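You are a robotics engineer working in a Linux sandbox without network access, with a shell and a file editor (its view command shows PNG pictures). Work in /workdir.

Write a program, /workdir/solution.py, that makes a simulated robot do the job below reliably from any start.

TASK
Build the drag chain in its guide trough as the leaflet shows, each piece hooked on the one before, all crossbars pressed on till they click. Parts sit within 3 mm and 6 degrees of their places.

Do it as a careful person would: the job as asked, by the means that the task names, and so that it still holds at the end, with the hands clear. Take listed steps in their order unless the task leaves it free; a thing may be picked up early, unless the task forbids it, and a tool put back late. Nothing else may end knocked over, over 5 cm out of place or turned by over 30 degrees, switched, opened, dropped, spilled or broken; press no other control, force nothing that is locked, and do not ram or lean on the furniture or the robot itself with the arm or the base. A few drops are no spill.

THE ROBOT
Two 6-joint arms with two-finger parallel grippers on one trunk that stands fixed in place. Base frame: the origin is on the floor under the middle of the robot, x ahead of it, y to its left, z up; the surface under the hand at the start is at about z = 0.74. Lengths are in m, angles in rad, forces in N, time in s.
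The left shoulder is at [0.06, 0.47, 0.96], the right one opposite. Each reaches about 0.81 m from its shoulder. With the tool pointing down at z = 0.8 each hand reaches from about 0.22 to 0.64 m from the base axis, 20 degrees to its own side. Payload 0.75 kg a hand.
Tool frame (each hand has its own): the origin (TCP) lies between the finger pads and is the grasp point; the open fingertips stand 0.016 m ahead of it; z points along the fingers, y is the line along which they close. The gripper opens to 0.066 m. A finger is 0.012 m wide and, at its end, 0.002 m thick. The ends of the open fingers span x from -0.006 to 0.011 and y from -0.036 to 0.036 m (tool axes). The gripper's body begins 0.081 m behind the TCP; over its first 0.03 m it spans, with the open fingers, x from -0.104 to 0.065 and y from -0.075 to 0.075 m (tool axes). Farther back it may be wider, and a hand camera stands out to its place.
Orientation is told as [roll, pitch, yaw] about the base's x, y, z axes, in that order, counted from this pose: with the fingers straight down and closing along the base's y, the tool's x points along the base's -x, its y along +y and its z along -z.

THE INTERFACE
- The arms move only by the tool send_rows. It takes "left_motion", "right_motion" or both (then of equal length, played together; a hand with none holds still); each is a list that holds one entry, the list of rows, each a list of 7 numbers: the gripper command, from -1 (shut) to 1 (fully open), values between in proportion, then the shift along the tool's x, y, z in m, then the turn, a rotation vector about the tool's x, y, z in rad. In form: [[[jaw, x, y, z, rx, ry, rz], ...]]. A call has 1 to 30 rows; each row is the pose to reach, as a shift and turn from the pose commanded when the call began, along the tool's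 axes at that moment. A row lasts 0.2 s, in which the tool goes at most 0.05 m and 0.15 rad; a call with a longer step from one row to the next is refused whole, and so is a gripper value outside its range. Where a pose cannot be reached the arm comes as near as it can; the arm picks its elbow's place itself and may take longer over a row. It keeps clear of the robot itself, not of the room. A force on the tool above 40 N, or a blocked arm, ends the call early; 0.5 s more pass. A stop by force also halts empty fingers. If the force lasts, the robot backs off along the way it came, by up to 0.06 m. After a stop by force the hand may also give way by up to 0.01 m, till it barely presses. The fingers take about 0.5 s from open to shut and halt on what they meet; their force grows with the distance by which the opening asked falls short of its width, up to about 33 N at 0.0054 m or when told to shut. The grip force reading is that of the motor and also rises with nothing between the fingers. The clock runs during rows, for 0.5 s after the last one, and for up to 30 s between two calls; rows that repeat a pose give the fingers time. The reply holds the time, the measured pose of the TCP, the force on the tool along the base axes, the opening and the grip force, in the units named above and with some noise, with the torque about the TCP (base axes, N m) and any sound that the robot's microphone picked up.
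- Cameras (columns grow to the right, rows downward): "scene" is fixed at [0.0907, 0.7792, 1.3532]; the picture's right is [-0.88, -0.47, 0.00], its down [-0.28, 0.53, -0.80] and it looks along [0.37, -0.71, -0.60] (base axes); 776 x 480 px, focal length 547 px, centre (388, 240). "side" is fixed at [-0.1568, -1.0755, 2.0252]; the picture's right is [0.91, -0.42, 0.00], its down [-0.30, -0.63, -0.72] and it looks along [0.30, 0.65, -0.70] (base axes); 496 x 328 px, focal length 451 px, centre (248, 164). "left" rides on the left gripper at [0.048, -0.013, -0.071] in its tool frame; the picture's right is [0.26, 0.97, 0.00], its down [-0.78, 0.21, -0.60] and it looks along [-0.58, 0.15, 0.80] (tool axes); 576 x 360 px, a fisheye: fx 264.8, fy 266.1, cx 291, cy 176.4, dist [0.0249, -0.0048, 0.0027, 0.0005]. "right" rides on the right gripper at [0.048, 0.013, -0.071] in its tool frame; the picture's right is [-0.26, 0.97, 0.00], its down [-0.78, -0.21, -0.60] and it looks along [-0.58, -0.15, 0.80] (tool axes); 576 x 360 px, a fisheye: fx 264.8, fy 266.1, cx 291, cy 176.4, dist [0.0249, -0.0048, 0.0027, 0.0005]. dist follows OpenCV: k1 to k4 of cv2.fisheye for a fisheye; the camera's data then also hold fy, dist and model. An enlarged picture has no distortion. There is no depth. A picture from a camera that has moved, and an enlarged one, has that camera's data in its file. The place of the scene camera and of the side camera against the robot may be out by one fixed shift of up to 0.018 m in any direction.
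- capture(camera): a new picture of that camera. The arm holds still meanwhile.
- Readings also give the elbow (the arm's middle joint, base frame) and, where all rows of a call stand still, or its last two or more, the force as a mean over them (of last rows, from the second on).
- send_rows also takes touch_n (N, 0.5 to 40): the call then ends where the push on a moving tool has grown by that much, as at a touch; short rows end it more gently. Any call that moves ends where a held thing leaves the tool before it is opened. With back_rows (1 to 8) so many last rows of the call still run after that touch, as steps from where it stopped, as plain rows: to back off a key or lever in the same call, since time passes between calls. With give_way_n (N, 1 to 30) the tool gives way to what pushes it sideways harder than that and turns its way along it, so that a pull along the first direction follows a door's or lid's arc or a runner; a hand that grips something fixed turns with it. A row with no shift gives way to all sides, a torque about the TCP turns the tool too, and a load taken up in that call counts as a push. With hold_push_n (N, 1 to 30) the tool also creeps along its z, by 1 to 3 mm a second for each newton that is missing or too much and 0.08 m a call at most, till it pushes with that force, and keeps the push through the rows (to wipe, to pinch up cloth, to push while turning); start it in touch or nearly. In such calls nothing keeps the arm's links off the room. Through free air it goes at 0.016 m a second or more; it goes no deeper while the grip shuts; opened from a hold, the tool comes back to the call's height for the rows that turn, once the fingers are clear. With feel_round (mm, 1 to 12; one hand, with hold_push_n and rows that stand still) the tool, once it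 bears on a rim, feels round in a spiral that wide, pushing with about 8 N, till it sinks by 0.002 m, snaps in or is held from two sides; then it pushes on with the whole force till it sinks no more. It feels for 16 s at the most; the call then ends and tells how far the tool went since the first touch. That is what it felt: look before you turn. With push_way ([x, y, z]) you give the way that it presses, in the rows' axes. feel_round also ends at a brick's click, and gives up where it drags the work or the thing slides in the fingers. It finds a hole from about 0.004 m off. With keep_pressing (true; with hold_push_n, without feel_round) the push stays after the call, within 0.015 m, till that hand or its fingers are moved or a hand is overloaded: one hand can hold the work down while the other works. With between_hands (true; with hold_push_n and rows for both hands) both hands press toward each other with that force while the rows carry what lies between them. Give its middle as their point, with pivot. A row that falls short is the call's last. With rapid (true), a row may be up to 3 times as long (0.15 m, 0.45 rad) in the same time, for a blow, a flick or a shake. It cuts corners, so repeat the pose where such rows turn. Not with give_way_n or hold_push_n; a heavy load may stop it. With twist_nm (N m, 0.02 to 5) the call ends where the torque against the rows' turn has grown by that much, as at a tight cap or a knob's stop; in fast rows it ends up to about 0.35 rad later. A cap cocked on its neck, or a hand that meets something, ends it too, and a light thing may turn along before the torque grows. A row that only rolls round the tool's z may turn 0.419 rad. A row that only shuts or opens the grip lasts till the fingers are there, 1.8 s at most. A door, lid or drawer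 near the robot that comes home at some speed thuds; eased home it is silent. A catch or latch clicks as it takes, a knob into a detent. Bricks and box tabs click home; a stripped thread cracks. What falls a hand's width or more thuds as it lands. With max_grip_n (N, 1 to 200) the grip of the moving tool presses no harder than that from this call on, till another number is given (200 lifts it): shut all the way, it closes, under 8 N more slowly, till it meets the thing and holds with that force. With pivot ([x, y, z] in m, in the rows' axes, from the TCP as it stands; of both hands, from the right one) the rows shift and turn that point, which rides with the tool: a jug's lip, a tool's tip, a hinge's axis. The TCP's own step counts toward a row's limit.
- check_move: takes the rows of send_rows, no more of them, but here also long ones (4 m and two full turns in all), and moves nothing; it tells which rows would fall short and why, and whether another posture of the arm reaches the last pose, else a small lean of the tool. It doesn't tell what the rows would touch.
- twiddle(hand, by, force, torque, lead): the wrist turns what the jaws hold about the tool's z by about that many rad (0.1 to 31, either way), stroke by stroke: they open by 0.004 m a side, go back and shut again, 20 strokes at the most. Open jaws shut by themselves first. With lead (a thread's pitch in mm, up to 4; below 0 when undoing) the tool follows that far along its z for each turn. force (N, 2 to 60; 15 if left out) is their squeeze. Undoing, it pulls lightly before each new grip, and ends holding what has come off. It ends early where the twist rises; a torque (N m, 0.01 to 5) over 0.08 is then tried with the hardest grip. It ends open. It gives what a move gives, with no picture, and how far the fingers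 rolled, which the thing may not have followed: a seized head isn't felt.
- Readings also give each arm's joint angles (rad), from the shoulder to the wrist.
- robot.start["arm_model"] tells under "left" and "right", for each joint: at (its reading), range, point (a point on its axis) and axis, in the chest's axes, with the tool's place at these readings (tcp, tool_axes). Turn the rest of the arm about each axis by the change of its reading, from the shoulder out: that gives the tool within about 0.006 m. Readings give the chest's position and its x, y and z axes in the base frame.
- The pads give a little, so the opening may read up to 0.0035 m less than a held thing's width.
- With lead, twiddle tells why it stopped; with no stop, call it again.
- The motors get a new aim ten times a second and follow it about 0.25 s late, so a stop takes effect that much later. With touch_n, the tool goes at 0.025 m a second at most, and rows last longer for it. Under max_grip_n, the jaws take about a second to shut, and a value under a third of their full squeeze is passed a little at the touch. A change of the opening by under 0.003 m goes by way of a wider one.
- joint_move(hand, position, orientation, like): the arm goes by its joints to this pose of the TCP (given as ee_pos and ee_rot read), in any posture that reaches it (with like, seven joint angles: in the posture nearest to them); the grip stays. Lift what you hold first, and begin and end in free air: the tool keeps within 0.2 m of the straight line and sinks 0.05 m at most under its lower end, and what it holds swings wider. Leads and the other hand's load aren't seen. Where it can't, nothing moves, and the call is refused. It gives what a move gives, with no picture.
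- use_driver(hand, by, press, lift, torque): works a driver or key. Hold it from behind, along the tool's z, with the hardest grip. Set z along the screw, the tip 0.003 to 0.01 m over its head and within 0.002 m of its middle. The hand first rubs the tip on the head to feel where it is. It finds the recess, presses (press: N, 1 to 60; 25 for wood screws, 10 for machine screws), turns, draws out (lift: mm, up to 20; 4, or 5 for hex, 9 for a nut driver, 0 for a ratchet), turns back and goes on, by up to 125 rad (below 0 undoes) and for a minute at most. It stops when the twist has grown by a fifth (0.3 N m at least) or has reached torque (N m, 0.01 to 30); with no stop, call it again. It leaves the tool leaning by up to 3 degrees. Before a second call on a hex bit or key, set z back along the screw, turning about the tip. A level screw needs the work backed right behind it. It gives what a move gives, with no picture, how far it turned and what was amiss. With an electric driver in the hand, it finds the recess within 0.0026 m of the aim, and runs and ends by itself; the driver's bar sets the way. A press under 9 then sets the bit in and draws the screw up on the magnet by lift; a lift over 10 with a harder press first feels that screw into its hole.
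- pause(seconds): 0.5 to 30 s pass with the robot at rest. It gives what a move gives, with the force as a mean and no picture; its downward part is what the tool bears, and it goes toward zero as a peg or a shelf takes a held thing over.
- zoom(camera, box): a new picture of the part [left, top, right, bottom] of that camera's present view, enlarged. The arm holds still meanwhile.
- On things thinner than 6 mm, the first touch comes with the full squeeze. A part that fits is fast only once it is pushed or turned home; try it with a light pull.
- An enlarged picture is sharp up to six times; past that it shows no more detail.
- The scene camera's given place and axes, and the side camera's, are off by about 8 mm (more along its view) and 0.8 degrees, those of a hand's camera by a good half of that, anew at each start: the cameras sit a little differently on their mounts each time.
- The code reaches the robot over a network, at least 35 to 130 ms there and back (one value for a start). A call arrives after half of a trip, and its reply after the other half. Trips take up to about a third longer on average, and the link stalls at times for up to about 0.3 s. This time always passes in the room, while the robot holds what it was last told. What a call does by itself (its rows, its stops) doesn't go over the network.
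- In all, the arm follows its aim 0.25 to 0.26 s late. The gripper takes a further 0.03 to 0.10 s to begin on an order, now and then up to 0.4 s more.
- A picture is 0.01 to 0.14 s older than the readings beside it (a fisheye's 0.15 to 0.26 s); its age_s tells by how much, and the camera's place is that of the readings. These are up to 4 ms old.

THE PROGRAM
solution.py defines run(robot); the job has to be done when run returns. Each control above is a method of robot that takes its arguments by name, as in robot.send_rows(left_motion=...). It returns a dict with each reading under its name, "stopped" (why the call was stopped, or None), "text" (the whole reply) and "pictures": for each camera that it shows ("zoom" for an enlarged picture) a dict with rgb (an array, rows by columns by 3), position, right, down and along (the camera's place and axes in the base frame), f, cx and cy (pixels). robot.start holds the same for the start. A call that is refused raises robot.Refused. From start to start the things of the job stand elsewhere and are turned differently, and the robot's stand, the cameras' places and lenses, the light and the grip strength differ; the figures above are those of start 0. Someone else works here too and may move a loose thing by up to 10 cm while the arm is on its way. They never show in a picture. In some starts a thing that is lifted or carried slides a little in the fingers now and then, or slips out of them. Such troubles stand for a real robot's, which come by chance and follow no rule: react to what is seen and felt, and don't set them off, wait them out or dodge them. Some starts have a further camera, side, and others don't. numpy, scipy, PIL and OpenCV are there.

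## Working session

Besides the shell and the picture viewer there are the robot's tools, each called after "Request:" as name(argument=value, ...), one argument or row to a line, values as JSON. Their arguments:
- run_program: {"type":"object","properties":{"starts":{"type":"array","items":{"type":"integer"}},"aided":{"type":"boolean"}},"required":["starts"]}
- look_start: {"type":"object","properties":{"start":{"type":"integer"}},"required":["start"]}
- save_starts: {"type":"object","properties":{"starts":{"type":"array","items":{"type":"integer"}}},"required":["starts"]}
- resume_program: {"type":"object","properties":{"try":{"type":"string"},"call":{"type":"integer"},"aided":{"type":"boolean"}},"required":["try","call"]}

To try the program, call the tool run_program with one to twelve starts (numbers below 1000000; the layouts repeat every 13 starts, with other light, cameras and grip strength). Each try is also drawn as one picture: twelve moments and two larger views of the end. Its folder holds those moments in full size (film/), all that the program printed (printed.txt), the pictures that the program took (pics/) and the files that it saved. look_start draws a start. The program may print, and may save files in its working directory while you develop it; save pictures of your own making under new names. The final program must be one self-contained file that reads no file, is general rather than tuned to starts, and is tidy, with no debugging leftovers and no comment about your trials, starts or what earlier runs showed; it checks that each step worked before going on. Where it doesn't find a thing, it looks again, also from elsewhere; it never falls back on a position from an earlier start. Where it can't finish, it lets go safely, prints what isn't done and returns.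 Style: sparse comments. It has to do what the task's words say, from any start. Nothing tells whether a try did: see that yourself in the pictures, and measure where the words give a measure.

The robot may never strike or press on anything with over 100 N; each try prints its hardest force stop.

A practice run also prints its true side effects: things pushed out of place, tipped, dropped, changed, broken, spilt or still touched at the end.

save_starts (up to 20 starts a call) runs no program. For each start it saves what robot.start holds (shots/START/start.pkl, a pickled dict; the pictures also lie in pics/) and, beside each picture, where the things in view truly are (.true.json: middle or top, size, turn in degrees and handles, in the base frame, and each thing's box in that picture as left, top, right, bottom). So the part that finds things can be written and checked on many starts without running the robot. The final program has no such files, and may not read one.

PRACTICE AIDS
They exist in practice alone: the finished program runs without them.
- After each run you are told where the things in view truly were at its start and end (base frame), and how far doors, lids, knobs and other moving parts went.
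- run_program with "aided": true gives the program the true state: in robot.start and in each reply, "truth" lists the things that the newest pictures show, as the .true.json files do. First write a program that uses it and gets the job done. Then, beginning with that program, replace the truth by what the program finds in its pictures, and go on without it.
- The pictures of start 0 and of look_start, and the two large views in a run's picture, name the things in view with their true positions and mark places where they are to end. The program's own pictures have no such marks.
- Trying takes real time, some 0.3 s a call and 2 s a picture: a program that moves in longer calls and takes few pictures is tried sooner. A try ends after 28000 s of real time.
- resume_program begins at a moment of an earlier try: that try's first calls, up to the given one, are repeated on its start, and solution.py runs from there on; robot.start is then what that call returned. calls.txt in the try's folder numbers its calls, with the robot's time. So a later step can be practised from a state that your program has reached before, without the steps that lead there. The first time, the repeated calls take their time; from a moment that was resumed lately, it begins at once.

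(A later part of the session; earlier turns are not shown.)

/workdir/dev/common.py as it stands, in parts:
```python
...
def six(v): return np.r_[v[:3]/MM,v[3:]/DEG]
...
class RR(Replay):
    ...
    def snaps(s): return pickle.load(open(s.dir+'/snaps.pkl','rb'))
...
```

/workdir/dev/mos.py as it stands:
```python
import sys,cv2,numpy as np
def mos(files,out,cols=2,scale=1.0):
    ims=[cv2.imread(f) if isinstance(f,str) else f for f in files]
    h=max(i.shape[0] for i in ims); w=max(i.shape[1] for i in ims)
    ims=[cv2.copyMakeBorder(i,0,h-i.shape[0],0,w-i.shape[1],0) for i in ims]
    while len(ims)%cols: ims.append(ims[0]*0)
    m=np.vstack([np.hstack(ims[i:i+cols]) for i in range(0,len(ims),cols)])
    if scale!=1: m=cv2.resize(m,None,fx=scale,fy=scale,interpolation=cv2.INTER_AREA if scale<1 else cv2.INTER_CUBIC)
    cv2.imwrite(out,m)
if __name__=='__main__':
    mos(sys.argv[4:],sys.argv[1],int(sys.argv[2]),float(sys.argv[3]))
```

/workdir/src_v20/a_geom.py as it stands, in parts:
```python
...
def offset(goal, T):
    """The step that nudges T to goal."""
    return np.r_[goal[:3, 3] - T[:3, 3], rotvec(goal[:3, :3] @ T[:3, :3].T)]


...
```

```bash
cd /workdir && cp -r src src_v21 && ls && wc -l src/*.py && ls runs | tail -8
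```

```text
dev
pics
runs
shots
solution.py
src
src_v14
src_v17
src_v18
src_v19
src_v20
src_v21
start0
   88 src/a_geom.py
   99 src/b_shape.py
  116 src/c_models.py
  243 src/d_view.py
   52 src/e_kin.py
   55 src/f_estimate.py
  201 src/g_arm.py
  105 src/h_calibrate.py
  317 src/i_bench.py
  227 src/j_plan.py
  105 src/j_touch.py
  500 src/k_job.py
 2108 total
023_start178
023_start179
023_start180
023_start181
024_start173
024_start178
024_start180
024_start181
```

```bash
cd /workdir && cat dev/n.sh; for s in 178 180 181 173; do echo == $s; tail -3 runs/024_start$s/printed.txt | cut -c1-200; grep -c . runs/024_start$s/notes.txt; grep -i "relaxed" runs/024_start$s/notes.txt | wc -l; grep "END" runs/024_start$s/notes.txt | cut -c1-200; done
```

```text
#!/bin/bash
# n.sh run start from to [exclude]
awk -v a=$3 -v b=$4 '{i=substr($1,2)+0} i>=a&&i<=b' /workdir/runs/$(printf %03d $1)_start$2/notes.txt | grep -vE "${5:- trough }" | sed 's/  */ /g' | cut -c1-170
== 178
The chain is built and every crossbar has clicked.
491
14
[649] END cpu 68 MB 360
== 180
The chain is built and every crossbar has clicked.
498
14
[672] END cpu 65 MB 357
== 181
The chain is built and every crossbar has clicked.
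457
14
[590] END cpu 59 MB 358
== 173
The chain is built and every crossbar has clicked.
463
14
[649] END cpu 67 MB 357
```

```bash
cd /workdir && cat src/k_job.py
```

```text
# ---------------------------------------------------------------- the job

SURVEY = [(0.45, 0.12, 0.42), (0.35, 0.08, 0.28), (0.57, 0.08, 0.28), (0.57, 0.26, 0.28),
          (0.35, 0.26, 0.28), (0.35, 0.44, 0.28), (0.57, 0.44, 0.28)]
LINKS = range(1, LINK_COUNT + 1)
STEPS = [("anchor", 0), *(("link", i) for i in LINKS), ("end", LINK_COUNT + 1), *(("bar", i) for i in LINKS)]
NAMES = {"anchor": "the anchor bracket", "link": "link {}", "end": "the end bracket", "bar": "crossbar {}"}
BAR_LEAN = 10 * DEG


class Ruined(Exception):
    """The chain has come apart beyond repair."""


def persist(action, tries=3):
    """Repeats an action till it reports success."""
    for _ in range(tries):
        with suppress(Mishap):
            if action():
                return True
    return False


class Job:
    def __init__(self, robot):
        self.estimate = Estimate()
        self.arms = [Arm(robot, name, self.estimate) for name in HANDS]
        self.bench = None
        self.fitted = []
        self.setbacks = 0
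        self.chance = np.random.default_rng(0)

    def park(self, arm):
        rest = pose((0.34, 0.45 * arm.side, 0.98), TOOL_DOWN)
        if norm(offset(rest, arm.tool)[:3]) > 0.05:
            arm.travel(rest)

    def make_way(self, arm):
        for other in self.arms:
            if other is not arm:
                self.park(other)

    def look_at(self, arm, point, distance):
        """Takes a picture of a point, each time from a slightly different place."""
        self.make_way(arm)
        point = point + self.chance.uniform(-0.015, 0.015, 3)
        axis = np.cross(UP, unit((arm.linkage.shoulder - point) * (1, 1, 0)))
        leans, spins = np.array(list(product(range(0, 60, 10), range(0, 360, 15)))).T * DEG
        aim = shift(z=distance) @ turn(x=np.pi - 12 * DEG) @ inv(arm.camera)
        poses = np.array([pose(point, rot(axis * lean)) @ turn(z=spin) @ aim for lean, spin in zip(leans, spins)])
        q = arm.joints(poses)
        cost = 6 * leans + norm(q - arm.q) / 2 + np.abs(q[:, 3]) + 100 * np.maximum(0.45 - arm.freedom(poses), 0)
        arm.travel(poses[cost.argmin()])
        return arm.picture()

    def scan(self, arm):
        """Pictures of an arm's half of the table; none if they don't show where its camera sits."""
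        arm.picture()
        views = [self.look_at(arm, np.array([x, y * arm.side, BOARD_Z]), distance) for x, y, distance in SURVEY]
        return views if calibrate_camera(arm, views) else []

    def survey(self):
        views = [view for arm in self.arms[::-1] for view in self.scan(arm)]
        if len(views) < len(HANDS) * len(SURVEY):
            return False
        match, kit_pose = rough_kit_pose(views)
        dbg('kit', round(match, 2)) #D
        if match < 0.3:
            return False
        bench = self.bench = Bench(self.estimate, kit_pose)
        for reaches, noise in (((70, 50, 30, 16, 8), 4), ((16, 8, 4), 1.5)):
            for view in views:
                view.arm.wander(view.q)
                bench.align(view, reaches, noise * deviations(MM, DEG / 4))
        for view in views:
            view.arm.wander(view.q)
            bench.track(view, bench.board)
        bench.trough.put(bench.board.T, deviations((1.5 * MM, 1.5 * MM, 0), (0, 0, 0.3 * DEG)))
        bench.map_leaflet(views)
        for arm in self.arms:
            arm.room_ahead = bench.before_leaflet
        views.sort(key=lambda view: view.pose[2, 3] > BOARD_Z + 0.3)
        while views:
            bench.observe(views.pop(0))
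        return True

    def search(self, kind):
        """Looks for lost parts: where they last were, then all over the table."""
        lost = self.bench.those("lost")
        places = [part.middle[:2] for part in lost * 2 if self.bench.on_table(part.middle)]
        grid = [np.array([x, side * y]) for side in SIDES for x, y, _ in SURVEY]
        for x, y in places + sorted(grid, key=lambda place: norm(place - lost[0].middle[:2])):
            dbg('SEARCH', [part.kind for part in self.bench.those("lost")], round(x, 2), round(y, 2)) #D
            self.look_over(np.array([x, y, BOARD_Z]), 0.24)
            for part in self.bench.those("lost"):
                part.tumbled, part.unchecked = True, False
            if not self.bench.those("lost"):
                return
        for part in self.bench.those("lost", kind=kind):
            if part.state == "lost":
                self.search_closely(part)

    def search_closely(self, part):
        """Looks for a part that may have fallen on the trough or on another part."""
        places = [*apply(self.bench.trough.T, lattice(range(-200, 201, 80), (0,), (35,)))]
        places += [np.r_[part.middle[:2], places[0][2]]] * bool(self.bench.on_table(part.middle))
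        for place in sorted(places, key=lambda place: norm(place - part.middle)):
            view = self.view_of(place, 0.22)
            self.bench.observe(view)
            dbg('RUMMAGE', part.kind, place / MM) #D
            spots = [place] + sorted(self.bench.spots(view, part.kind), key=lambda spot: norm(spot - place))[:1]
            if part.state == "lost" and any(self.bench.rummage(view, part, spot) for spot in spots):
                along = 0.05 * self.bench.trough.T[:3, 0]
                if not all(part in self.look_over(part.middle + way * along, 0.16) for way in (0, 1, -1)):
                    part.state = "lost"
            if part.state != "lost":
                return

    def view_of(self, point, distance):
        arm = max(self.arms, key=lambda arm: arm.side * point[1])
        arm.set_jaw(OPEN_GAP)
        return self.look_at(arm, point, distance)

    def look_over(self, point, distance):
        return self.bench.observe(self.view_of(point, distance))

    def pick(self, move):
        arm, part, grasp = move.arm, move.part, move.grasp
        self.make_way(arm)
        planned = part.T
        arm.set_jaw(OPEN_GAP)
        for back, go in ((65 * MM, arm.travel), (30 * MM, arm.line)):
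            go(part.T @ grasp.T @ shift(z=-back))
            self.bench.observe(arm.picture())
            moved = offset(part.T, planned)
            dbg('hover', part.state, six(moved), six(offset(part.T @ grasp.T @ shift(z=-back), arm.tool))) #D
            if part.state == "lost" or norm(moved[:3]) > 10 * MM or norm(moved[3:]) > 8 * DEG:
                return False
            arm.set_jaw(grasp.opening)
        arm.steer(part.T @ grasp.T @ shift(z=-24 * MM), FINGERTIP, (4, 2, 7))
        miss = arm.steer(part.T @ grasp.T, FINGERTIP, (2, 2, 1.5))
        dbg('at', round(miss / MM, 1), six(offset(part.T @ grasp.T, arm.tool))) #D
        grip = inv(arm.tool) @ part.T
        if miss < 7 * MM:
            arm.squeeze(0)
        dbg('gap', arm.gap, arm.force) #D
        arm.held, arm.grasp = part, grasp
        if not -6 * MM < arm.gap - grasp.width < (3 if grasp.square else 8) * MM:
            self.let_go(arm, part.T, "lost" if arm.gap < MM else "loose")
            return False
        arm.grip, part.state = centred(grip, grasp), "held"
        arm.line(shift(z=45 * MM) @ arm.tool)
        self.look_loaded(arm, grasp)
        return True

    def look_loaded(self, arm, grasp=None):
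        """Takes a picture with a part in the hand; False if the part is not seen there."""
        view = arm.picture()
        found = fit_load(view, grasp)
        self.bench.observe(view)
        return found

    def let_go(self, arm, T, state="loose"):
        """Leaves the held part at T and draws back. True if it is then seen there."""
        part, arm.held = arm.held, None
        part.put(T, PLACED, state)
        before = arm.tool #D
        arm.squeeze(arm.grasp.opening)
        opened = arm.tool #D
        arm.draw_back()
        dbg('  release', part.kind, state, (inv(before) @ opened)[:3, 3] / MM, (inv(before) @ arm.tool)[:3, 3] / MM) #D
        return part in self.bench.observe(arm.picture())

    def put_down(self, arm, T):
        part = arm.held
        dbg('put down', T[:3, 3] / MM) #D
        arm.travel(shift(z=45 * MM) @ T @ inv(arm.grip))
        self.look_loaded(arm)
        arm.line(shift(z=14 * MM) @ T @ inv(arm.grip))
        arm.steer(T @ inv(arm.grip), apply(arm.grip, part.shape.middle), (5, 5, 1.2))
        self.let_go(arm, arm.tool @ arm.grip)
        dbg('PARKED', part.state, six(offset(part.T, T))) #D

    def empty_hands(self):
        for arm in self.arms:
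            if arm.held is not None:
                cost, stop = Plan(self.bench, self.arms, [arm.held]).onward(arm, arm.grasp.as_held(arm.grip))
                self.put_down(arm, stop if cost < NEVER else arm.held.T)

    def mounting(self, kind, index):
        """What a part is fitted to, and its pose on that."""
        if kind == "anchor":
            return self.bench.trough, ANCHOR_SEAT
        return (self.fitted[index], BAR_SEAT) if kind == "bar" else (self.fitted[index - 1], shift(PITCH))

    def seat(self, kind, index):
        """Where a part goes, given where the pieces before it have come to lie."""
        trough = self.bench.trough.T @ ANCHOR_SEAT
        if kind == "anchor":
            return trough
        carrier = inv(trough) @ self.mounting(kind, index)[0].T
        if kind == "bar":
            x, y, _ = apply(carrier, (0, 0, 27 * MM))
            return trough @ shift(x, y) @ turn(z=heading(carrier)) @ BAR_SEAT
        x, y, _ = apply(carrier, (PITCH / 2, 0, 17 * MM))
        return trough @ shift(x + PITCH / 2, y)

    def stretch(self, T, index):
        """How far a pose lies beyond its proper place along the trough; the play of the joints adds up."""
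        return (inv(self.bench.trough.T @ ANCHOR_SEAT) @ T)[0, 3] - index * PITCH

    def flip(self, part, index):
        return min(symmetries(part.kind), key=lambda flip: norm(offset(part.T, self.seat(part.kind, index) @ flip)))

    def mount(self, part, index):
        part.carrier, mount = self.mounting(part.kind, index)
        part.mount, part.state = mount @ self.flip(part, index), "fitted"

    def sits(self, part, index):
        miss = offset(part.T, self.seat(part.kind, index) @ self.flip(part, index))
        norm(miss[:3]) > .02 or dbg('FITTED', part.kind, index, six(both(inv(self.bench.trough.T)) @ miss), apply(inv(self.bench.trough.T @ ANCHOR_SEAT), part.T[:3, 3]) / MM, self.clicks) #D
        return norm(miss[:2]) < 4 * MM and miss[2] < (7 if part.kind == "bar" else 4) * MM and norm(miss[3:]) < 6 * DEG

    def fit(self, arm, index):
        """Lowers the held part into its seat and lets go. True if it is then seen to sit there."""
        part, kind = arm.held, arm.held.kind

        def goal(flip, way, height=0.0):
            return shift(z=height) @ self.seat(kind, index) @ leaning(way) @ flip @ inv(arm.grip)

        flip = max(symmetries(kind), key=lambda flip: arm.freedom(goal(flip, 0)))
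        way = max(SIDES, key=lambda way: arm.freedom(goal(flip, way))) if kind == "bar" else 0
        touch = FIRST_TOUCH[kind]
        arm.travel(goal(flip, way, touch + 32 * MM))
        for _ in range(3):
            if not self.look_loaded(arm) or not arm.grasp.as_held(arm.grip).true:
                return False
            arm.line(goal(flip, way, touch + 14 * MM))
            if norm(offset(goal(flip, way), arm.tool)[3:]) > 1.2 * DEG:
                arm.line(goal(flip, way, touch + 11 * MM))
            self.look_loaded(arm)
            dbg('line', way, six(offset(goal(flip, way, touch), arm.tool))) #D
            if self.mounting(kind, index)[0].doubts > 1:
                return False
            descent = Descent(arm, self.bench.trough.T)
            slack = np.clip(-self.stretch(self.seat(kind, index), index), -1.5 * MM, 1.5 * MM)
            if kind == "bar":
                down = descent.insert_bar(goal(flip, way), goal(flip, 0), way, slack)
            else:
                down = descent.hook_on(goal(flip, 0), slack)
            self.bench.jostle()
            if descent.clicked or down and held_firm(arm):
                return self.leave(arm, index, flip, descent.clicked)
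            arm.push(np.outer([5, 10, 20, 30, 30], UP) * MM)
            arm.line(goal(flip, way, touch + 32 * MM))
        return False

    def leave(self, arm, index, flip, clicked):
        """Lets go of a part in its seat. True if it has clicked or is seen to sit there."""
        part = arm.held
        part.T = self.seat(part.kind, index) @ flip
        self.mount(part, index)
        seen = self.let_go(arm, part.T, "fitted") or clicked or part in self.look_over(part.middle, 0.17)
        if seen and self.sits(part, index) or clicked:
            return True
        part.state, part.tumbled = "loose" if seen else "lost", True
        return False

    @property
    def clicks(self):
        return sum(arm.clicks for arm in self.arms)

    @property
    def bar_count(self):
        return sum(part.kind == "bar" for part in self.fitted)

    def straddle(self, index):
        """Brings a hand over a fitted crossbar. Returns the arm and the pose in which it would grasp the bar."""
        grasps = [grasp for grasp in grasps_for("bar") if grasp.true]
        above, terrain = shift(z=SEAT_RELIEF["bar"]) @ self.seat("bar", index), Terrain(self.bench)
        costs = np.array([terrain.costs(arm, grasps, [above])[0] for arm in self.arms])
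        arm, grasp = list(product(self.arms, grasps))[costs.argmin()]
        self.make_way(arm)
        arm.set_jaw(grasp.opening)
        arm.travel(shift(z=45 * MM) @ above @ grasp.T)
        arm.line(shift(z=15 * MM) @ above @ grasp.T)
        self.bench.observe(arm.picture())
        return arm, self.seat("bar", index) @ grasp.T

    def press(self, index):
        """Presses on a crossbar with the shut fingers."""
        dbg('PRESS', index, self.clicks) #D
        arm, hold = self.straddle(index)
        arm.squeeze(0)
        Descent(arm, self.bench.trough.T).press_home(shift(z=8 * MM) @ hold, FINGERTIP, 24)
        self.bench.jostle()
        arm.draw_back()

    def secure_bars(self):
        """Presses the crossbars, last one first, till a click has been heard for each."""
        for index in range(self.bar_count, 0, -1):
            if self.clicks < self.bar_count:
                self.press(index)
        return self.clicks >= self.bar_count

    def straighten(self):
        """Looks along the chain and nudges the link that is farthest from its place. True if none needs it."""
        for index in (1, 3, 5, 7):
            self.look_over(self.fitted[index].middle, 0.19)
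        stretches = np.array([self.stretch(part.T, index) for index, part in enumerate(self.fitted[:LINK_COUNT + 2])])
        stretches -= stretches[0] / 2
        worst = 2 + np.abs(stretches[2:]).argmax()
        dbg('STRETCH', np.array(stretches) / MM) #D
        if abs(stretches[worst]) < 1.6 * MM:
            return True
        index = min(worst, LINK_COUNT)
        arm, hold = self.straddle(index)
        hold = pose(-stretches[worst] * self.bench.trough.T[:3, 0] + 2 * MM * UP) @ hold
        arm.steer(hold, FINGERTIP, (2, 0.5, 1.5))
        dbg('  nudge', index, six(offset(hold, arm.tool))) #D
        arm.squeeze(BAR_WIDTH + 1.0 * MM)
        dbg('  nudged', arm.gap, arm.force) #D
        arm.squeeze(BAR_WIDTH + 20 * MM)
        arm.draw_back()
        self.bench.jostle(1.5 * MM)
        return False

    def carry_out(self, move, index):
        """Makes one move; True if it ends with the part in its seat."""
        arm, part = move.arm, move.part
        dbg('MOVE', part.kind, index if move.plan.seat is not None else None, arm.name, round(move.cost, 1), part.middle / MM, move.grasp.name) #D
        part.failed_grasps.append(move.grasp)
        if not self.pick(move):
            return False
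        cost, stop = move.plan.onward(arm, move.grasp.as_held(arm.grip))
        if stop is None:
            return self.fit(arm, index)
        self.put_down(arm, stop if cost < NEVER else part.T)
        if cost < NEVER:
            part.failed_grasps.clear()
        return False

    def must_move(self, part):
        """True of a part that lies in the chain's way, or that the finished chain would shield from the hands."""
        plan = Plan(self.bench, self.arms, [part])
        now, later = (min((move.cost for move in plan.picks(built)), default=NEVER) for built in (False, True))
        return self.bench.in_lane(part) or later > now + 3

    def next_move(self, kind, index):
        bench, seat = self.bench, self.seat(kind, index)
        for part in bench.those("loose"):
            if part.unchecked and self.must_move(part):
                move = Plan(bench, self.arms, [part], seat if part.kind == kind else None).first_move()
                if move:
                    return move
            part.unchecked = False
        parts = bench.those("loose", kind=kind)
        move = parts and Plan(bench, self.arms, parts, seat).first_move()
        for part, other in product(parts, bench.those("loose")):
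            if not move and other.kind != kind and norm(other.middle - part.middle) < 0.1:
                move = Plan(bench, self.arms, [other]).first_move()
        if parts and not move:
            parts[0].put(parts[0].T, ASKEW, "lost")
        return move

    def confirm(self, part):
        """True if a fitted part is still there; looks again while pictures leave that in doubt."""
        for distance in (0.17, 0.21, 0.25, 0.19):
            if part.doubts:
                view = self.view_of(part.middle, distance)
                if part.doubts > 1:
                    self.bench.refind_trough(view)
                self.bench.observe(view)
        return not part.doubts

    def take_stock(self):
        """Finds what has gone astray and goes back over steps that have come undone."""
        bench = self.bench
        for part in set(bench.those("fitted")) - set(self.fitted):
            part.state = "loose"
        kind, index = STEPS[len(self.fitted)]
        if kind == "bar" and not self.confirm(self.fitted[index]):
            raise Ruined
        if any(part.unchecked for part in bench.those("lost")) or not bench.those("loose", kind=kind):
            self.search(kind)
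        while self.fitted and not (self.clicks >= self.bar_count > 0 or self.confirm(self.fitted[-1])):
            self.setbacks += 1
            if self.setbacks > 4:
                raise Ruined
            part = self.fitted.pop()
            part.put(part.T, ASKEW, "lost")
            self.search(part.kind)

    def advance(self):
        """Makes one move toward the next step of the leaflet; True if it completes that step."""
        self.empty_hands()
        self.take_stock()
        kind, index = STEPS[len(self.fitted)]
        part = next((part for part in self.bench.those("loose", kind=kind) if self.sits(part, index)), None)
        if part is None:
            move = self.next_move(kind, index)
            if not move or not self.carry_out(move, index):
                return False
            part = move.part
        self.mount(part, index)
        self.fitted.append(part)
        return True

    def build(self):
        if not persist(self.survey):
            return
        for _ in range(2 * len(STEPS)):
            if len(self.fitted) > LIMIT: return #D
            if len(self.fitted) < len(STEPS) and not persist(self.advance, 12):
                return
            persist(self.secure_bars, 1)
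            if len(self.fitted) == len(STEPS):
                persist(self.straighten, 4)
                persist(self.secure_bars, 2)
                return

    def withdraw(self):
        self.empty_hands()
        for arm in self.arms:
            self.park(arm)
        return True

    def faults(self):
        faults = [NAMES[kind].format(index) + " is not in its place"
                  for (kind, index), part in zip_longest(STEPS, self.fitted)
                  if part is None or part.doubts > 1 or not self.sits(part, index)]
        silent = self.bar_count - self.clicks
        return faults + [f"{silent} of the crossbars did not click"] * (silent > 0)


def leaning(way):
    """A crossbar tipped about its underside, with the low edge this way along the chain."""
    return pose(BAR_UNDERSIDE) @ turn(y=way * BAR_LEAN) @ pose(-BAR_UNDERSIDE)


def centred(grip, grasp):
    """The part's pose in the tool frame once the fingers have centred it."""
    return shift(y=-apply(grip, grasp.point)[1]) @ grip


def held_firm(arm):
    """False if the part has given way in the fingers since the last picture."""
    before = arm.grip
    fit_load(arm.picture())
    slip = offset(arm.grip, before)
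    dbg('firm', arm.held.kind, six(slip)) #D
    return norm(slip[:3]) < 5 * MM and norm(slip[3:]) < 7 * DEG


def fit_load(view, grasp=None):
    """Refits the held part in the tool frame. A fresh grasp may have squared it up, and it may slide."""
    arm, shape, kind, back = view.arm, view.arm.held.shape, view.arm.held.kind, inv(view.arm.camera)

    def turned(vector):
        return pose(FINGERTIP) @ turn(*vector) @ pose(-FINGERTIP) @ arm.grip

    def best(grips, swing, reaches):
        prior = belief(np.array([2.5, 0.6, 2.5]) * MM, np.array(swing) * DEG, back)
        fits = [refine(view, shape, back @ grip, prior, reaches) for grip in grips]
        return max(((view.merit(kind, fit, 0.85), fit.T) for fit in fits), key=first)

    grips = [arm.grip]
    if grasp:
        axis = arm.grip[:3, :3] @ grasp.axis
        skew = np.cross(axis * np.sign(axis[1]), (0, 1, 0))
        grips = [turned(share * skew) for share in np.linspace(1, 0, 1 + int(norm(skew) / (3 * DEG)))]
    merit, T = best(grips, (0.6, 0.6, 0.8) if kind == "bar" else (1, 2, 1), (12, 6, 3))
    if merit < 0.55:
        down = -arm.tool[2, :3]
        slid = [pose(down * drop * MM) @ pose(FINGERTIP) @ turn(y=swing * DEG) @ pose(-FINGERTIP) @ grip
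                for grip in grips[::2] for drop in (0, 4, 8, 12) for swing in (0, -10, 10, -22, 22)]
        other, U = best(slid, (4, 8, 4), (20, 10, 5, 3))
        dbg('   slid?', round(merit, 2), round(other, 2), six(offset(arm.camera @ U, arm.grip))) #D
        if other > merit + 0.1:
            merit, T = other, U
    dbg('load', round(merit, 2), six(offset(arm.camera @ T, arm.grip)), arm.gap) #D
    if merit > 0.35:
        arm.grip = arm.camera @ T
    view.block(view.blockers + [(shape, back @ arm.grip, 0.5 * MM)])
    return merit > 0.35


def run(robot):
    job = Job(robot)
    robot.job = job #D
    try:
        job.build()
    except Ruined:
        print("The chain has come apart.")
    except robot.Refused as refusal:
        print("The robot refused a move:", refusal)
    with suppress(robot.Refused):
        persist(job.withdraw)
    faults = job.faults()
    print("Not done: " + "; ".join(faults) if faults else "The chain is built and every crossbar has clicked.")
```

```bash
cd /workdir && grep " trough " runs/024_start181/notes.txt | sed 's/  */ /g' | cut -c1-130 | awk 'NR%3==1' | head -50
```

```text
(no output)
```

```bash
cd /workdir && cat dev/common.py | head -60; cat dev/hook.py | head -70; ls runs/024_start181
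```

```text
import sys,glob,pickle,json,time
sys.path.insert(0,'/workdir/dev')
from mos import mos
for f in sorted(glob.glob('/workdir/src/[a-y]_*.py')):
    exec(compile(open(f).read(),f,'exec'))
np.set_printoptions(precision=2,suppress=True,linewidth=170)
def draw(view,items,img=None,k=1):
    if img is None: img=cv2.resize(view.rgb[...,::-1],None,fx=k,fy=k,interpolation=cv2.INTER_CUBIC).copy()
    for it in items:
        shape,T=it[:2]
        _,px,n,rim=view.visible(shape,T,it[2] if len(it)>2 else ())
        for p,r in zip(px,rim):
            q=np.round((p+0.5)*k-0.5).astype(int)
            img[q[1],q[0]]=(0,0,255) if r else (0,255,255)
    return img
def six(v): return np.r_[v[:3]/MM,v[3:]/DEG]
def loadpic(f):
    p=json.load(open(f[:-4]+'.json')); p['rgb']=cv2.imread(f)[...,::-1]; return p
KN={'blue anchor bracket':'anchor','orange end bracket':'end','loose chain link':'link','white crossbar':'bar','guide trough':'trough'}
def layout(s):
    out={}
    for f in glob.glob(f'/workdir/shots/{s%13}/pics/*.true.json'):
        for t in [v for v in json.load(open(f)).values() if isinstance(v,list)][0]:
            if t['name'] in KN: out[(t['name'],tuple(t['centre']))]=dict(t,kind=KN[t['name']])
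    return list(out.values())
class Replay:
    def __init__(s,run):
        s.dir=run; s.L=pickle.load(open(run+'/log.pkl','rb')); s.start=s.L[0][2]
        s.files=dict(zip([i for i,l in enumerate(s.L) if l[0]=='zoom'],sorted(glob.glob(run+'/pics/*_zoom.png'))))
    def zoom(s,**k):
        p=dict(s.L[s.i][2]['pictures']['zoom']); p['rgb']=cv2.imread(s.files[s.i])[...,::-1]; return {'pictures':{'zoom':p}}
    def views(s,arms):
        for s.i,(n,k,r) in enumerate(s.L):
            if 'left_ee_pos' in r:
                for a in arms: a.note(r)
            if n=='zoom': v=[a for a in arms if a.name==k['camera']][0].picture(); v.i=s.i; yield v
def dbg(*a): pass
import os
LIMIT=99; PRESS=14
def rundir(a):
    n,s=a.split('_'); return f'/workdir/runs/{int(n):03d}_start{s}'
class RR(Replay):
    i=0
    def __init__(s,run):
        Replay.__init__(s,run if '/' in run else rundir(run))
        s.files=dict(zip([i for i,l in enumerate(s.L) if l[0]=='zoom'],sorted(glob.glob(s.dir+'/pics/*_zoom.png'),key=lambda f:int(os.path.basename(f).split('_')[0]))))
    def zoom(s,**k): s.i+=1; assert s.L[s.i][0]=='zoom'; return Replay.zoom(s)
    def send_rows(s,**k): s.i+=1; assert s.L[s.i][0]=='send_rows'; return s.L[s.i][2]
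    @cached_property
    def snaps(s): return pickle.load(open(s.dir+'/snaps.pkl','rb'))
    def restore(s,i):
        i=max(k for k in s.snaps if k<=i); S=s.snaps[i]; j=Job(s); b=j.bench=Bench(j.estimate,np.eye(4))
        j.estimate.cov=np.float64(S['cov']); b.leaflet=S['leaflet']; [setattr(p,'tumbled',t) for p,t in zip(b.parts,np.broadcast_to(S['tumbled'],14))]; j.fitted=[b.parts[k] for k in S['chain']]
        for t,(T,st) in zip([b.board,b.trough,*b.parts],S['things']): t.T,t.state=T,st
        for p,(k,ix) in zip(j.fitted+[p for p in b.those('fitted') if p not in j.fitted],STEPS): j.mount(p,ix)
        for a,d in zip(j.arms,S['arms']):
            a.__dict__.update(d); a.errors=a.errors.copy(); a.held=None if d['held'] is None else b.parts[d['held']]; a.room_ahead=b.before_leaflet
        s.i=i-1; a=[a for a in j.arms if a.name==s.L[i][1]['camera']][0]
        return j,a.picture()
import pickle as _pk, time as _tm
np.set_printoptions(precision=1,suppress=True,linewidth=170,formatter={'float':lambda v:f'{v:.1f}'})
def six(v): return np.r_[v[:3]/MM,v[3:]/DEG]
class Logged:
    job=None
    def __init__(s,robot):
        s.robot=robot; s.start=robot.start; s.Refused=robot.Refused; s.log=[('start',{},s.strip(robot.start))]; s.truth=robot.start.get('truth'); s.t=0; s.snaps={}
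        global ROBOT; ROBOT=s; s.f=open('notes.txt','w')
    def strip(s,r):
        r=dict(r); r['pictures']={k:{a:b for a,b in p.items() if a!='rgb'} for k,p in r.get('pictures',{}).items()}; return r
    def snap(s):
        j=s.job; b=j and j.bench
        if not b: return
        s.snaps[len(s.log)]=dict(cov=np.float32(j.estimate.cov),leaflet=b.leaflet,tumbled=[p.tumbled for p in b.parts],chain=[b.parts.index(p) for p in j.fitted],
            things=[(t.T,t.state) for t in [b.board,b.trough,*b.parts]],
            arms=[dict(errors=a.errors.copy(),camera=a.camera,told_camera=a.told_camera,grip=a.grip,held=None if a.held is None else b.parts.index(a.held),gap=a.gap,q=a.q,last_seen_from=a.last_seen_from) for a in j.arms])
    def __getattr__(s,n):
        def f(**k):
            if n=='zoom': s.snap()
            r=getattr(s.robot,n)(**k); s.log.append((n,k,s.strip(r))); s.t=r.get('time_s',s.t)
            if n in('zoom','capture') and r.get('truth'): s.truth=r['truth']
            if r['stopped']: dbg('STOPPED',r['stopped'][:110])
            if r.get('heard') not in (None,'snap'): dbg('HEARD',r['heard'])
            return r
        return f
    def save(s): _pk.dump(s.log,open('log.pkl','wb')); _pk.dump(s.snaps,open('snaps.pkl','wb')); dbg('END cpu',round(_tm.process_time()),'MB',__import__('resource').getrusage(0).ru_maxrss//1024); s.f.close()
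def dbg(*a): print(f'[{len(ROBOT.log)-1}]',*a,file=ROBOT.f,flush=True)
LIMIT=99; PRESS=14
_run=run
def run(robot):
    r=Logged(robot)
    try: _run(r)
    except BaseException:
        import traceback; dbg(traceback.format_exc()); print('CRASH')
    finally: r.save()
calls.txt
film
film.png
log.pkl
notes.txt
pics
printed.txt
snaps.pkl
solution.py
```

```bash
cd /workdir && cat > dev/t_trpos.py <<'E'
exec(open('/workdir/dev/common.py').read())
r=RR(sys.argv[1]); last=None
for c in sorted(r.snaps):
    S=r.snaps[c]; B=S['things'][0][0]; T=S['things'][1][0]
    d=six(offset(T,B))
    if last is None or np.abs(d[:2]-last[:2]).max()>0.3 or abs(d[5]-last[5])>0.1:
        print(c,len(S['chain']),d[[0,1,5]]); last=d
E
python3 dev/t_trpos.py 24_181; echo; python3 dev/t_trpos.py 23_181
```

```text
37 0 [-0.72 -0.13  0.04]
103 1 [-0.27  0.19  0.01]
123 2 [0.24 0.41 0.07]
158 3 [0.65 0.36 0.08]
160 3 [ 0.31 -0.32  0.02]
204 4 [ 0.72 -0.47 -0.02]
224 5 [ 1.05 -0.99 -0.02]
247 5 [ 0.52 -1.02 -0.01]
259 5 [ 0.32 -1.33  0.02]
284 6 [ 0.85 -1.76  0.03]
286 6 [ 0.79 -0.31  0.05]
344 7 [ 1.1  -0.41  0.1 ]
380 8 [1.37 0.42 0.15]
393 8 [1.22 1.19 0.15]
412 9 [1.57 1.29 0.17]
423 9 [1.3  0.99 0.16]
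493 11 [0.92 1.09 0.2 ]
559 13 [1.09 0.73 0.17]
582 14 [ 0.88 -0.14  0.11]
585 14 [1.1  0.45 0.11]

37 0 [-0.65 -0.11  0.03]
84 1 [-0.41  0.21  0.06]
99 1 [-0.08  0.29  0.03]
135 2 [0.39 0.47 0.12]
157 3 [ 0.38 -0.09  0.02]
199 4 [ 0.7  -0.49 -0.04]
228 5 [ 0.98 -0.8  -0.06]
254 5 [ 0.9  -1.42  0.02]
276 6 [ 1.58 -1.31  0.09]
278 6 [1.68 0.04 0.06]
339 6 [1.83 0.33 0.18]
341 6 [1.94 0.13 0.3 ]
363 6 [1.8  0.53 0.24]
381 6 [1.71 0.81 0.12]
399 7 [1.91 0.95 0.02]
412 7 [1.87 1.37 0.01]
432 8 [2.17 1.77 0.04]
434 8 [2.   2.08 0.1 ]
496 10 [ 2.42  2.09 -0.01]
524 10 [ 1.98  2.18 -0.  ]
557 11 [1.43 1.84 0.06]
601 12 [1.22 1.63 0.17]
639 13 [1.07 1.15 0.11]
657 14 [0.94 0.67 0.12]
660 14 [1.22 1.77 0.08]
```

```bash
cd /workdir && python3 -c "
from PIL import Image
im=Image.open('runs/023_start178/film.png'); print(im.size)"; ls runs/023_start178/film; cat src/j_touch.py
```

```text
(1280, 1000)
00_0s.png
01_92s.png
02_237s.png
03_584s.png
04_897s.png
05_1372s.png
06_2114s.png
07_2650s.png
08_3277s.png
09_4046s.png
10_5003s.png
11_5926s.png
# ---------------------------------------------------------------- fitting by feel

FIRST_TOUCH = {"anchor": 14 * MM, "link": 33 * MM, "end": 33 * MM, "bar": 21 * MM}
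NOTCH_RIM = 13 * MM


class Descent:
    """Lowers a point of the tool to its goal in small steps. Vectors are along, across and up from the trough."""

    def __init__(self, arm, trough):
        self.arm, self.axes = arm, trough[:3, :3].T
        self.clicks_before = arm.clicks
        self.free_forces, arm.strain = [arm.force], np.zeros(6)
        self.stirs, self.stuck_at = 0, np.inf

    @property
    def clicked(self):
        return self.arm.clicks > self.clicks_before

    @property
    def force(self):
        return self.axes @ (self.arm.force - np.median(self.free_forces, 0))

    def steps(self, goal, point, free_above, limit=32):
        """Yields the sideways miss, the height and the load before each step, till there is a click."""
        for _ in range(limit):
            miss = self.axes @ self.arm.miss(goal, point)
            dbg('  sink', self.stirs, -miss / MM, self.force, self.arm.clicks - self.clicks_before) #D
            if self.clicked:
                return
            if -miss[2] > free_above + 2 * MM:
                self.free_forces.append(self.arm.force)
            yield miss[:2], -miss[2], self.force[2]

    def step(self, miss, down, detour=()):
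        step = np.r_[np.clip(0.6 * miss, -5 * MM, 5 * MM) * (np.abs(miss) > 0.4 * MM), -down]
        self.arm.push(np.array([step / 2, *(step + point for point in detour), step, step]) @ self.axes)

    def stir(self, miss, height, load):
        """Circles a part that is held up. False once that is of no more use."""
        if height < self.stuck_at - 6 * MM:
            self.stirs, self.stuck_at = 0, height
        self.stirs += 1
        if self.stirs > 5 or load > 20:
            return False
        angles = np.linspace(0, 3 * np.pi, 13)
        radii = (2 + 0.6 * self.stirs) * MM * np.minimum(2 * np.sin(angles / 3), 1)
        self.step(miss, 2 * MM * (load < 6), np.c_[radii * np.cos(angles), radii * np.sin(angles), 0 * radii])
        return True

    def hook_on(self, goal, slack):
        """True once the held piece is down."""
        hooks = apply(self.arm.grip, (-PITCH / 2, 0, 0))
        down = False
        for miss, height, load in self.steps(goal, hooks, FIRST_TOUCH[self.arm.held.kind]):
            down = height < 4.5 * MM and load > 3.5 or height < -3 * MM
            if down:
                break
            miss[0] += slack * (height < 12 * MM)
            if load < 3 or height < 4.5 * MM:
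                self.step(miss, 4 * MM)
            elif not self.stir(miss, height, load):
                break
        self.arm.relax()
        dbg('  relaxed', -self.axes @ self.arm.miss(goal, hooks) / MM, self.force) #D
        return down

    def insert_bar(self, leaning, upright, way, slack):
        """Sets the low edge of the leaning bar in the notch, slides it along till it drops in, and rights it."""
        underside = apply(self.arm.grip, BAR_UNDERSIDE)
        for miss, height, load in self.steps(leaning, underside, FIRST_TOUCH["bar"]):
            if height < NOTCH_RIM and load > 2.5 or height < 4 * MM:
                break
            miss[0] -= way * 3.5 * MM
            if load < 3:
                self.step(miss, (4 if height > 12 * MM else 2.5) * MM)
            elif not self.stir(miss, height, load):
                self.arm.relax()
                return False
        rim = height
        dbg('  sweep') #D
        for miss, height, load in self.steps(leaning, underside, np.inf, 10):
            if height < max(rim - 3 * MM, 4 * MM):
                break
            if way * miss[0] < -4 * MM or way * self.force[0] < (-9 if way * miss[0] < MM else -14):
                self.step(np.array([-way * 8 * MM, 0]), 0)
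                break
            self.step(np.array([way * 4 * MM, miss[1]]), 1.5 * MM * (load < 5))
        if not self.clicked:
            dbg('  right') #D
            self.arm.line(pose((slack, 0, height - 2 * MM) @ self.axes) @ upright)
        return self.press_home(pose(slack * self.axes[0]) @ upright, underside, 14) < 6 * MM or self.clicked

    def press_home(self, goal, point, force):
        """Presses till it clicks, with this force at most, and returns the height that was reached."""
        height = 0.0
        for miss, height, load in self.steps(goal, point, NOTCH_RIM - 2 * MM):
            if load > force or height < -5 * MM:
                break
            self.step(miss, 3 * MM)
        self.arm.relax()
        dbg('  relaxed', -self.axes @ self.arm.miss(goal, point) / MM, self.force) #D
        return height
```

```bash
cd /workdir && cat src/g_arm.py
```

```text
# ---------------------------------------------------------------- arms

TABLE_Z = 0.74
BOARD_Z = TABLE_Z + BOARD_THICKNESS
TRAVEL_Z = BOARD_Z + 68 * MM
SLIP_ROOM = 22 * MM
OPEN_GAP = 66 * MM
ZOOM_BOX = [141, 0, 441, 250]
ROW_SHIFT, ROW_TURN, ROWS_PER_CALL = 0.04, 0.13, 22
JOINT_PLAY = np.array([0.002, 0.0145, 0.0045, 0.0035, 0.003, 0.0015])
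WANDER = deviations(0.8 * MM, 0.2 * DEG)


class Mishap(Exception):
    """A part was dropped, or the arm met something."""


class Arm:
    """Moves one arm in true coordinates. A joint trails its aim by its play, which is made up for."""

    def __init__(self, robot, name, estimate):
        self.robot, self.name, self.estimate = robot, name, estimate
        self.linkage = Linkage(robot.start["arm_model"][name], np.array(robot.start["chest position"]))
        self.side = np.sign(self.linkage.shoulder[1])
        self.errors = np.zeros(24)
        self.slot = estimate.enrol(self, np.r_[np.full(6, 0.04), deviations(0.01, 0.01),
                                               deviations(2 * MM, 0.006), WANDER])
        self.lag, self.strain = np.zeros((2, 6))
        self.clicks = 0
        self.jaw = 1.0
        self.held = self.grip = self.grasp = None
        self.room_ahead = np.ones_like
        self.camera = self.told_camera = None
        self.note(robot.start)
        self.last_seen_from = self.q

    def note(self, reply):
        rotation = Rotation.from_euler("xyz", reply[self.name + "_ee_rot"]).as_matrix() @ TOOL_DOWN
        self.read = pose(reply[self.name + "_ee_pos"], rotation)
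        self.gap = reply[self.name + "_finger_gap"]
        self.force = np.array(reply.get(self.name + "_mean force", reply[self.name + "_wrist_force"]))
        self.q = self.linkage.solve(self.read)

    def picture(self):
        view = View(self.robot.zoom(camera=self.name, box=ZOOM_BOX)["pictures"]["zoom"])
        if self.camera is None:
            self.camera = self.told_camera = inv(self.read) @ view.told
        view.arm, view.gap = self, self.gap
        view.q = self.linkage.solve(view.told @ inv(self.told_camera))
        view.block([(make_fingers(self.gap), inv(self.camera), 0.7 * MM)])
        return view

    def wander(self, q):
        """What the error model misses changes from one posture to the next."""
        keep = np.exp(-norm(q - self.last_seen_from) - 0.02)
        self.last_seen_from = q
        self.errors[18:] *= keep
        self.estimate.loosen(slice(self.slot.stop - 6, self.slot.stop), WANDER * np.sqrt(1 - keep ** 2), keep)

    def absorb(self, step):
        self.errors += step

    def mounts(self):
        """The true arm is the ideal one with shifted joint zeros, between these two small offsets."""
        shoulder = pose(self.linkage.shoulder)
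        return (nudged(shoulder, self.errors[6:12]) @ inv(shoulder),
                nudged(np.eye(4), self.errors[12:18] + self.errors[18:]))

    def place(self, q):
        stand, flange = self.mounts()
        return stand @ self.linkage.forward(q + self.errors[:6])[0] @ flange

    def joints(self, T):
        stand, flange = self.mounts()
        return self.linkage.solve(inv(stand) @ T @ inv(flange)) - self.errors[:6]

    def freedom(self, T):
        q = self.joints(T)
        x, _, z = np.moveaxis(carry(T, PALM_WAKE), -1, 0)
        clear = ((x > STAND_FRONT) | (z > STAND_TOP)).all(-1)
        return np.minimum(self.linkage.freedom(q), self.linkage.freedom(q + self.errors[:6])) * clear

    @property
    def tool(self):
        return self.place(self.q)

    def sensitivity(self, q):
        T, J = self.linkage.forward(q + self.errors[:6])
        return np.c_[J, lever(T[:3, 3] - self.linkage.shoulder), both(T), both(T)]

    def send(self, aims):
        """Plays joint aims as rows."""
        back = inv(self.linkage.forward(self.q + self.lag)[0])
        steps = [back @ self.linkage.forward(aim)[0] for aim in aims]
        rows = [[float(v) for v in (self.jaw, *step[:3, 3], *rotvec(step))] for step in steps]
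        self.play_rows(rows, aims[-1])

    def play_rows(self, rows, aim):
        reply = self.robot.send_rows(**{self.name + "_motion": [rows]})
        self.note(reply)
        self.lag = np.clip(aim - self.q, -JOINT_PLAY, JOINT_PLAY) * (not reply["stopped"])
        self.strain = (self.strain + aim - self.q - self.lag) * (not reply["stopped"])
        heard = str(reply.get("heard"))
        self.clicks += heard.count("snap") + heard.count("click") - heard.count("pop")
        if self.held is not None and self.gap < MM:
            self.held.put(self.tool @ self.grip, ASKEW, "lost")
            self.held.tumbled, self.held = True, None
            raise Mishap
        if reply["stopped"]:
            raise Mishap

    def follow(self, path):
        """Goes through these joint angles, in as many calls as it takes."""
        path = list(path) + [path[-1]] * 2
        while path:
            aims, last, lag = [self.q + self.lag], self.q, self.lag
            while path and len(aims) < ROWS_PER_CALL:
                q = path.pop(0)
                moving = np.abs(q - last) > 2e-4
                lag = np.where(moving, np.sign(q - last) * JOINT_PLAY, lag)
                last = np.where(moving, q, last)
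                step = self.linkage.forward(q)[1] @ (q + lag - aims[-1])
                count = int(max(norm(step[:3]) / ROW_SHIFT, norm(step[3:]) / ROW_TURN) / 1.1) + 1
                aims += list(np.linspace(aims[-1], q + lag, count + 1)[1:])
            self.send(aims[1:])

    def line(self, goal):
        """Goes straight to a pose."""
        start = self.tool
        step = offset(goal, start)
        count = int(max(norm(step[:3]) / (15 * MM), norm(step[3:]) / ROW_TURN)) + 1
        self.follow([self.joints(nudged(start, step * (i + 1) / count)) for i in range(count)])

    def outline(self):
        """Points of the hand and of its load, should that slide, in the tool frame."""
        if self.held is None:
            return HAND
        return np.vstack([HAND, apply(shift(z=SLIP_ROOM) @ self.grip, self.held.shape.corners)])

    def travel(self, goal):
        """Goes to a pose by the joints, over everything on the table and clear of the leaflet."""
        outline = self.outline()

        def raised(T):
            x, _, z = apply(T, outline).T
            floor = np.interp(x, (STAND_FRONT, STAND_FRONT + 0.03), (STAND_TOP + 0.01, TRAVEL_Z))
            T = shift(z=max(0.0, (floor - z).max())) @ T
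            return shift(x=np.clip(self.room_ahead(apply(T, outline)).min(), -0.08, 0)) @ T

        start = self.tool
        ends = self.joints(raised(start)), self.joints(raised(goal))
        poses = [start] + [raised(self.place(q)) for q in np.linspace(*ends, 30)] + [goal]
        steps = np.array([offset(b, a) for a, b in zip(poses, poses[1:])])
        rows = np.r_[0, np.cumsum(np.maximum(norm(steps[:, :3]) / ROW_SHIFT, norm(steps[:, 3:]) / ROW_TURN))]
        ramp = np.arange(1, rows[-1] + 4)
        ramp = np.cumsum(np.minimum(np.minimum(ramp, ramp[::-1]), 3))
        joints = self.joints(np.array(poses))
        self.follow(np.array([np.interp(ramp / ramp[-1] * rows[-1], rows, j) for j in joints.T]).T)
        if self.force[2] > 12:
            raise Mishap

    def push(self, shifts):
        """Shifts the aim by these offsets in turn, without turning it."""
        rows = [[self.jaw, *map(float, step @ self.tool[:3, :3]), 0.0, 0.0, 0.0] for step in np.array(shifts)]
        aim = self.linkage.solve(pose(shifts[-1]) @ self.linkage.forward(self.q + self.lag)[0])
        self.play_rows(rows, aim)

    def relax(self):
        """Takes back the lead that the aim has built up against whatever holds the tool, lest the tool jump."""
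        self.send(np.linspace(self.q + self.lag, self.q - self.strain, 4)[[1, 2, 3, 3]])
        self.lag, self.strain = np.zeros((2, 6))

    def draw_back(self):
        self.push(np.outer([4, 10, 20, 35, 50, 55, 55], -self.tool[:3, 2]) * MM)

    def set_jaw(self, gap):
        self.jaw = float(2 * min(gap / OPEN_GAP, 1) - 1)

    def squeeze(self, gap):
        self.set_jaw(gap)
        self.push(np.zeros((3, 3)))

    def miss(self, goal, point):
        return apply(goal, point) - apply(self.tool, point)

    def steer(self, goal, point, tolerance):
        """Trims a point of the tool to its goal; the tolerance is along, across and up. Gives up at a touch."""
        across = unit(goal[:3, 1] * (1, 1, 0))
        axes = np.array([np.cross(across, UP), across, UP])
        free, self.strain = self.force, np.zeros(6)
        for _ in range(8):
            miss = axes @ self.miss(goal, point)
            off = np.abs(miss) > np.array(tolerance) * MM
            if not off.any() or self.force[2] - free[2] > 7 or norm(self.force - free) > 18:
                break
            step = (0.7 * miss + 0.3 * MM * np.sign(miss) * off) @ axes
            step *= min(1, 10 * MM / norm(step))
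            self.push([step / 2, step, step])
        if off.any():
            self.relax()
        return norm(self.miss(goal, point))
```

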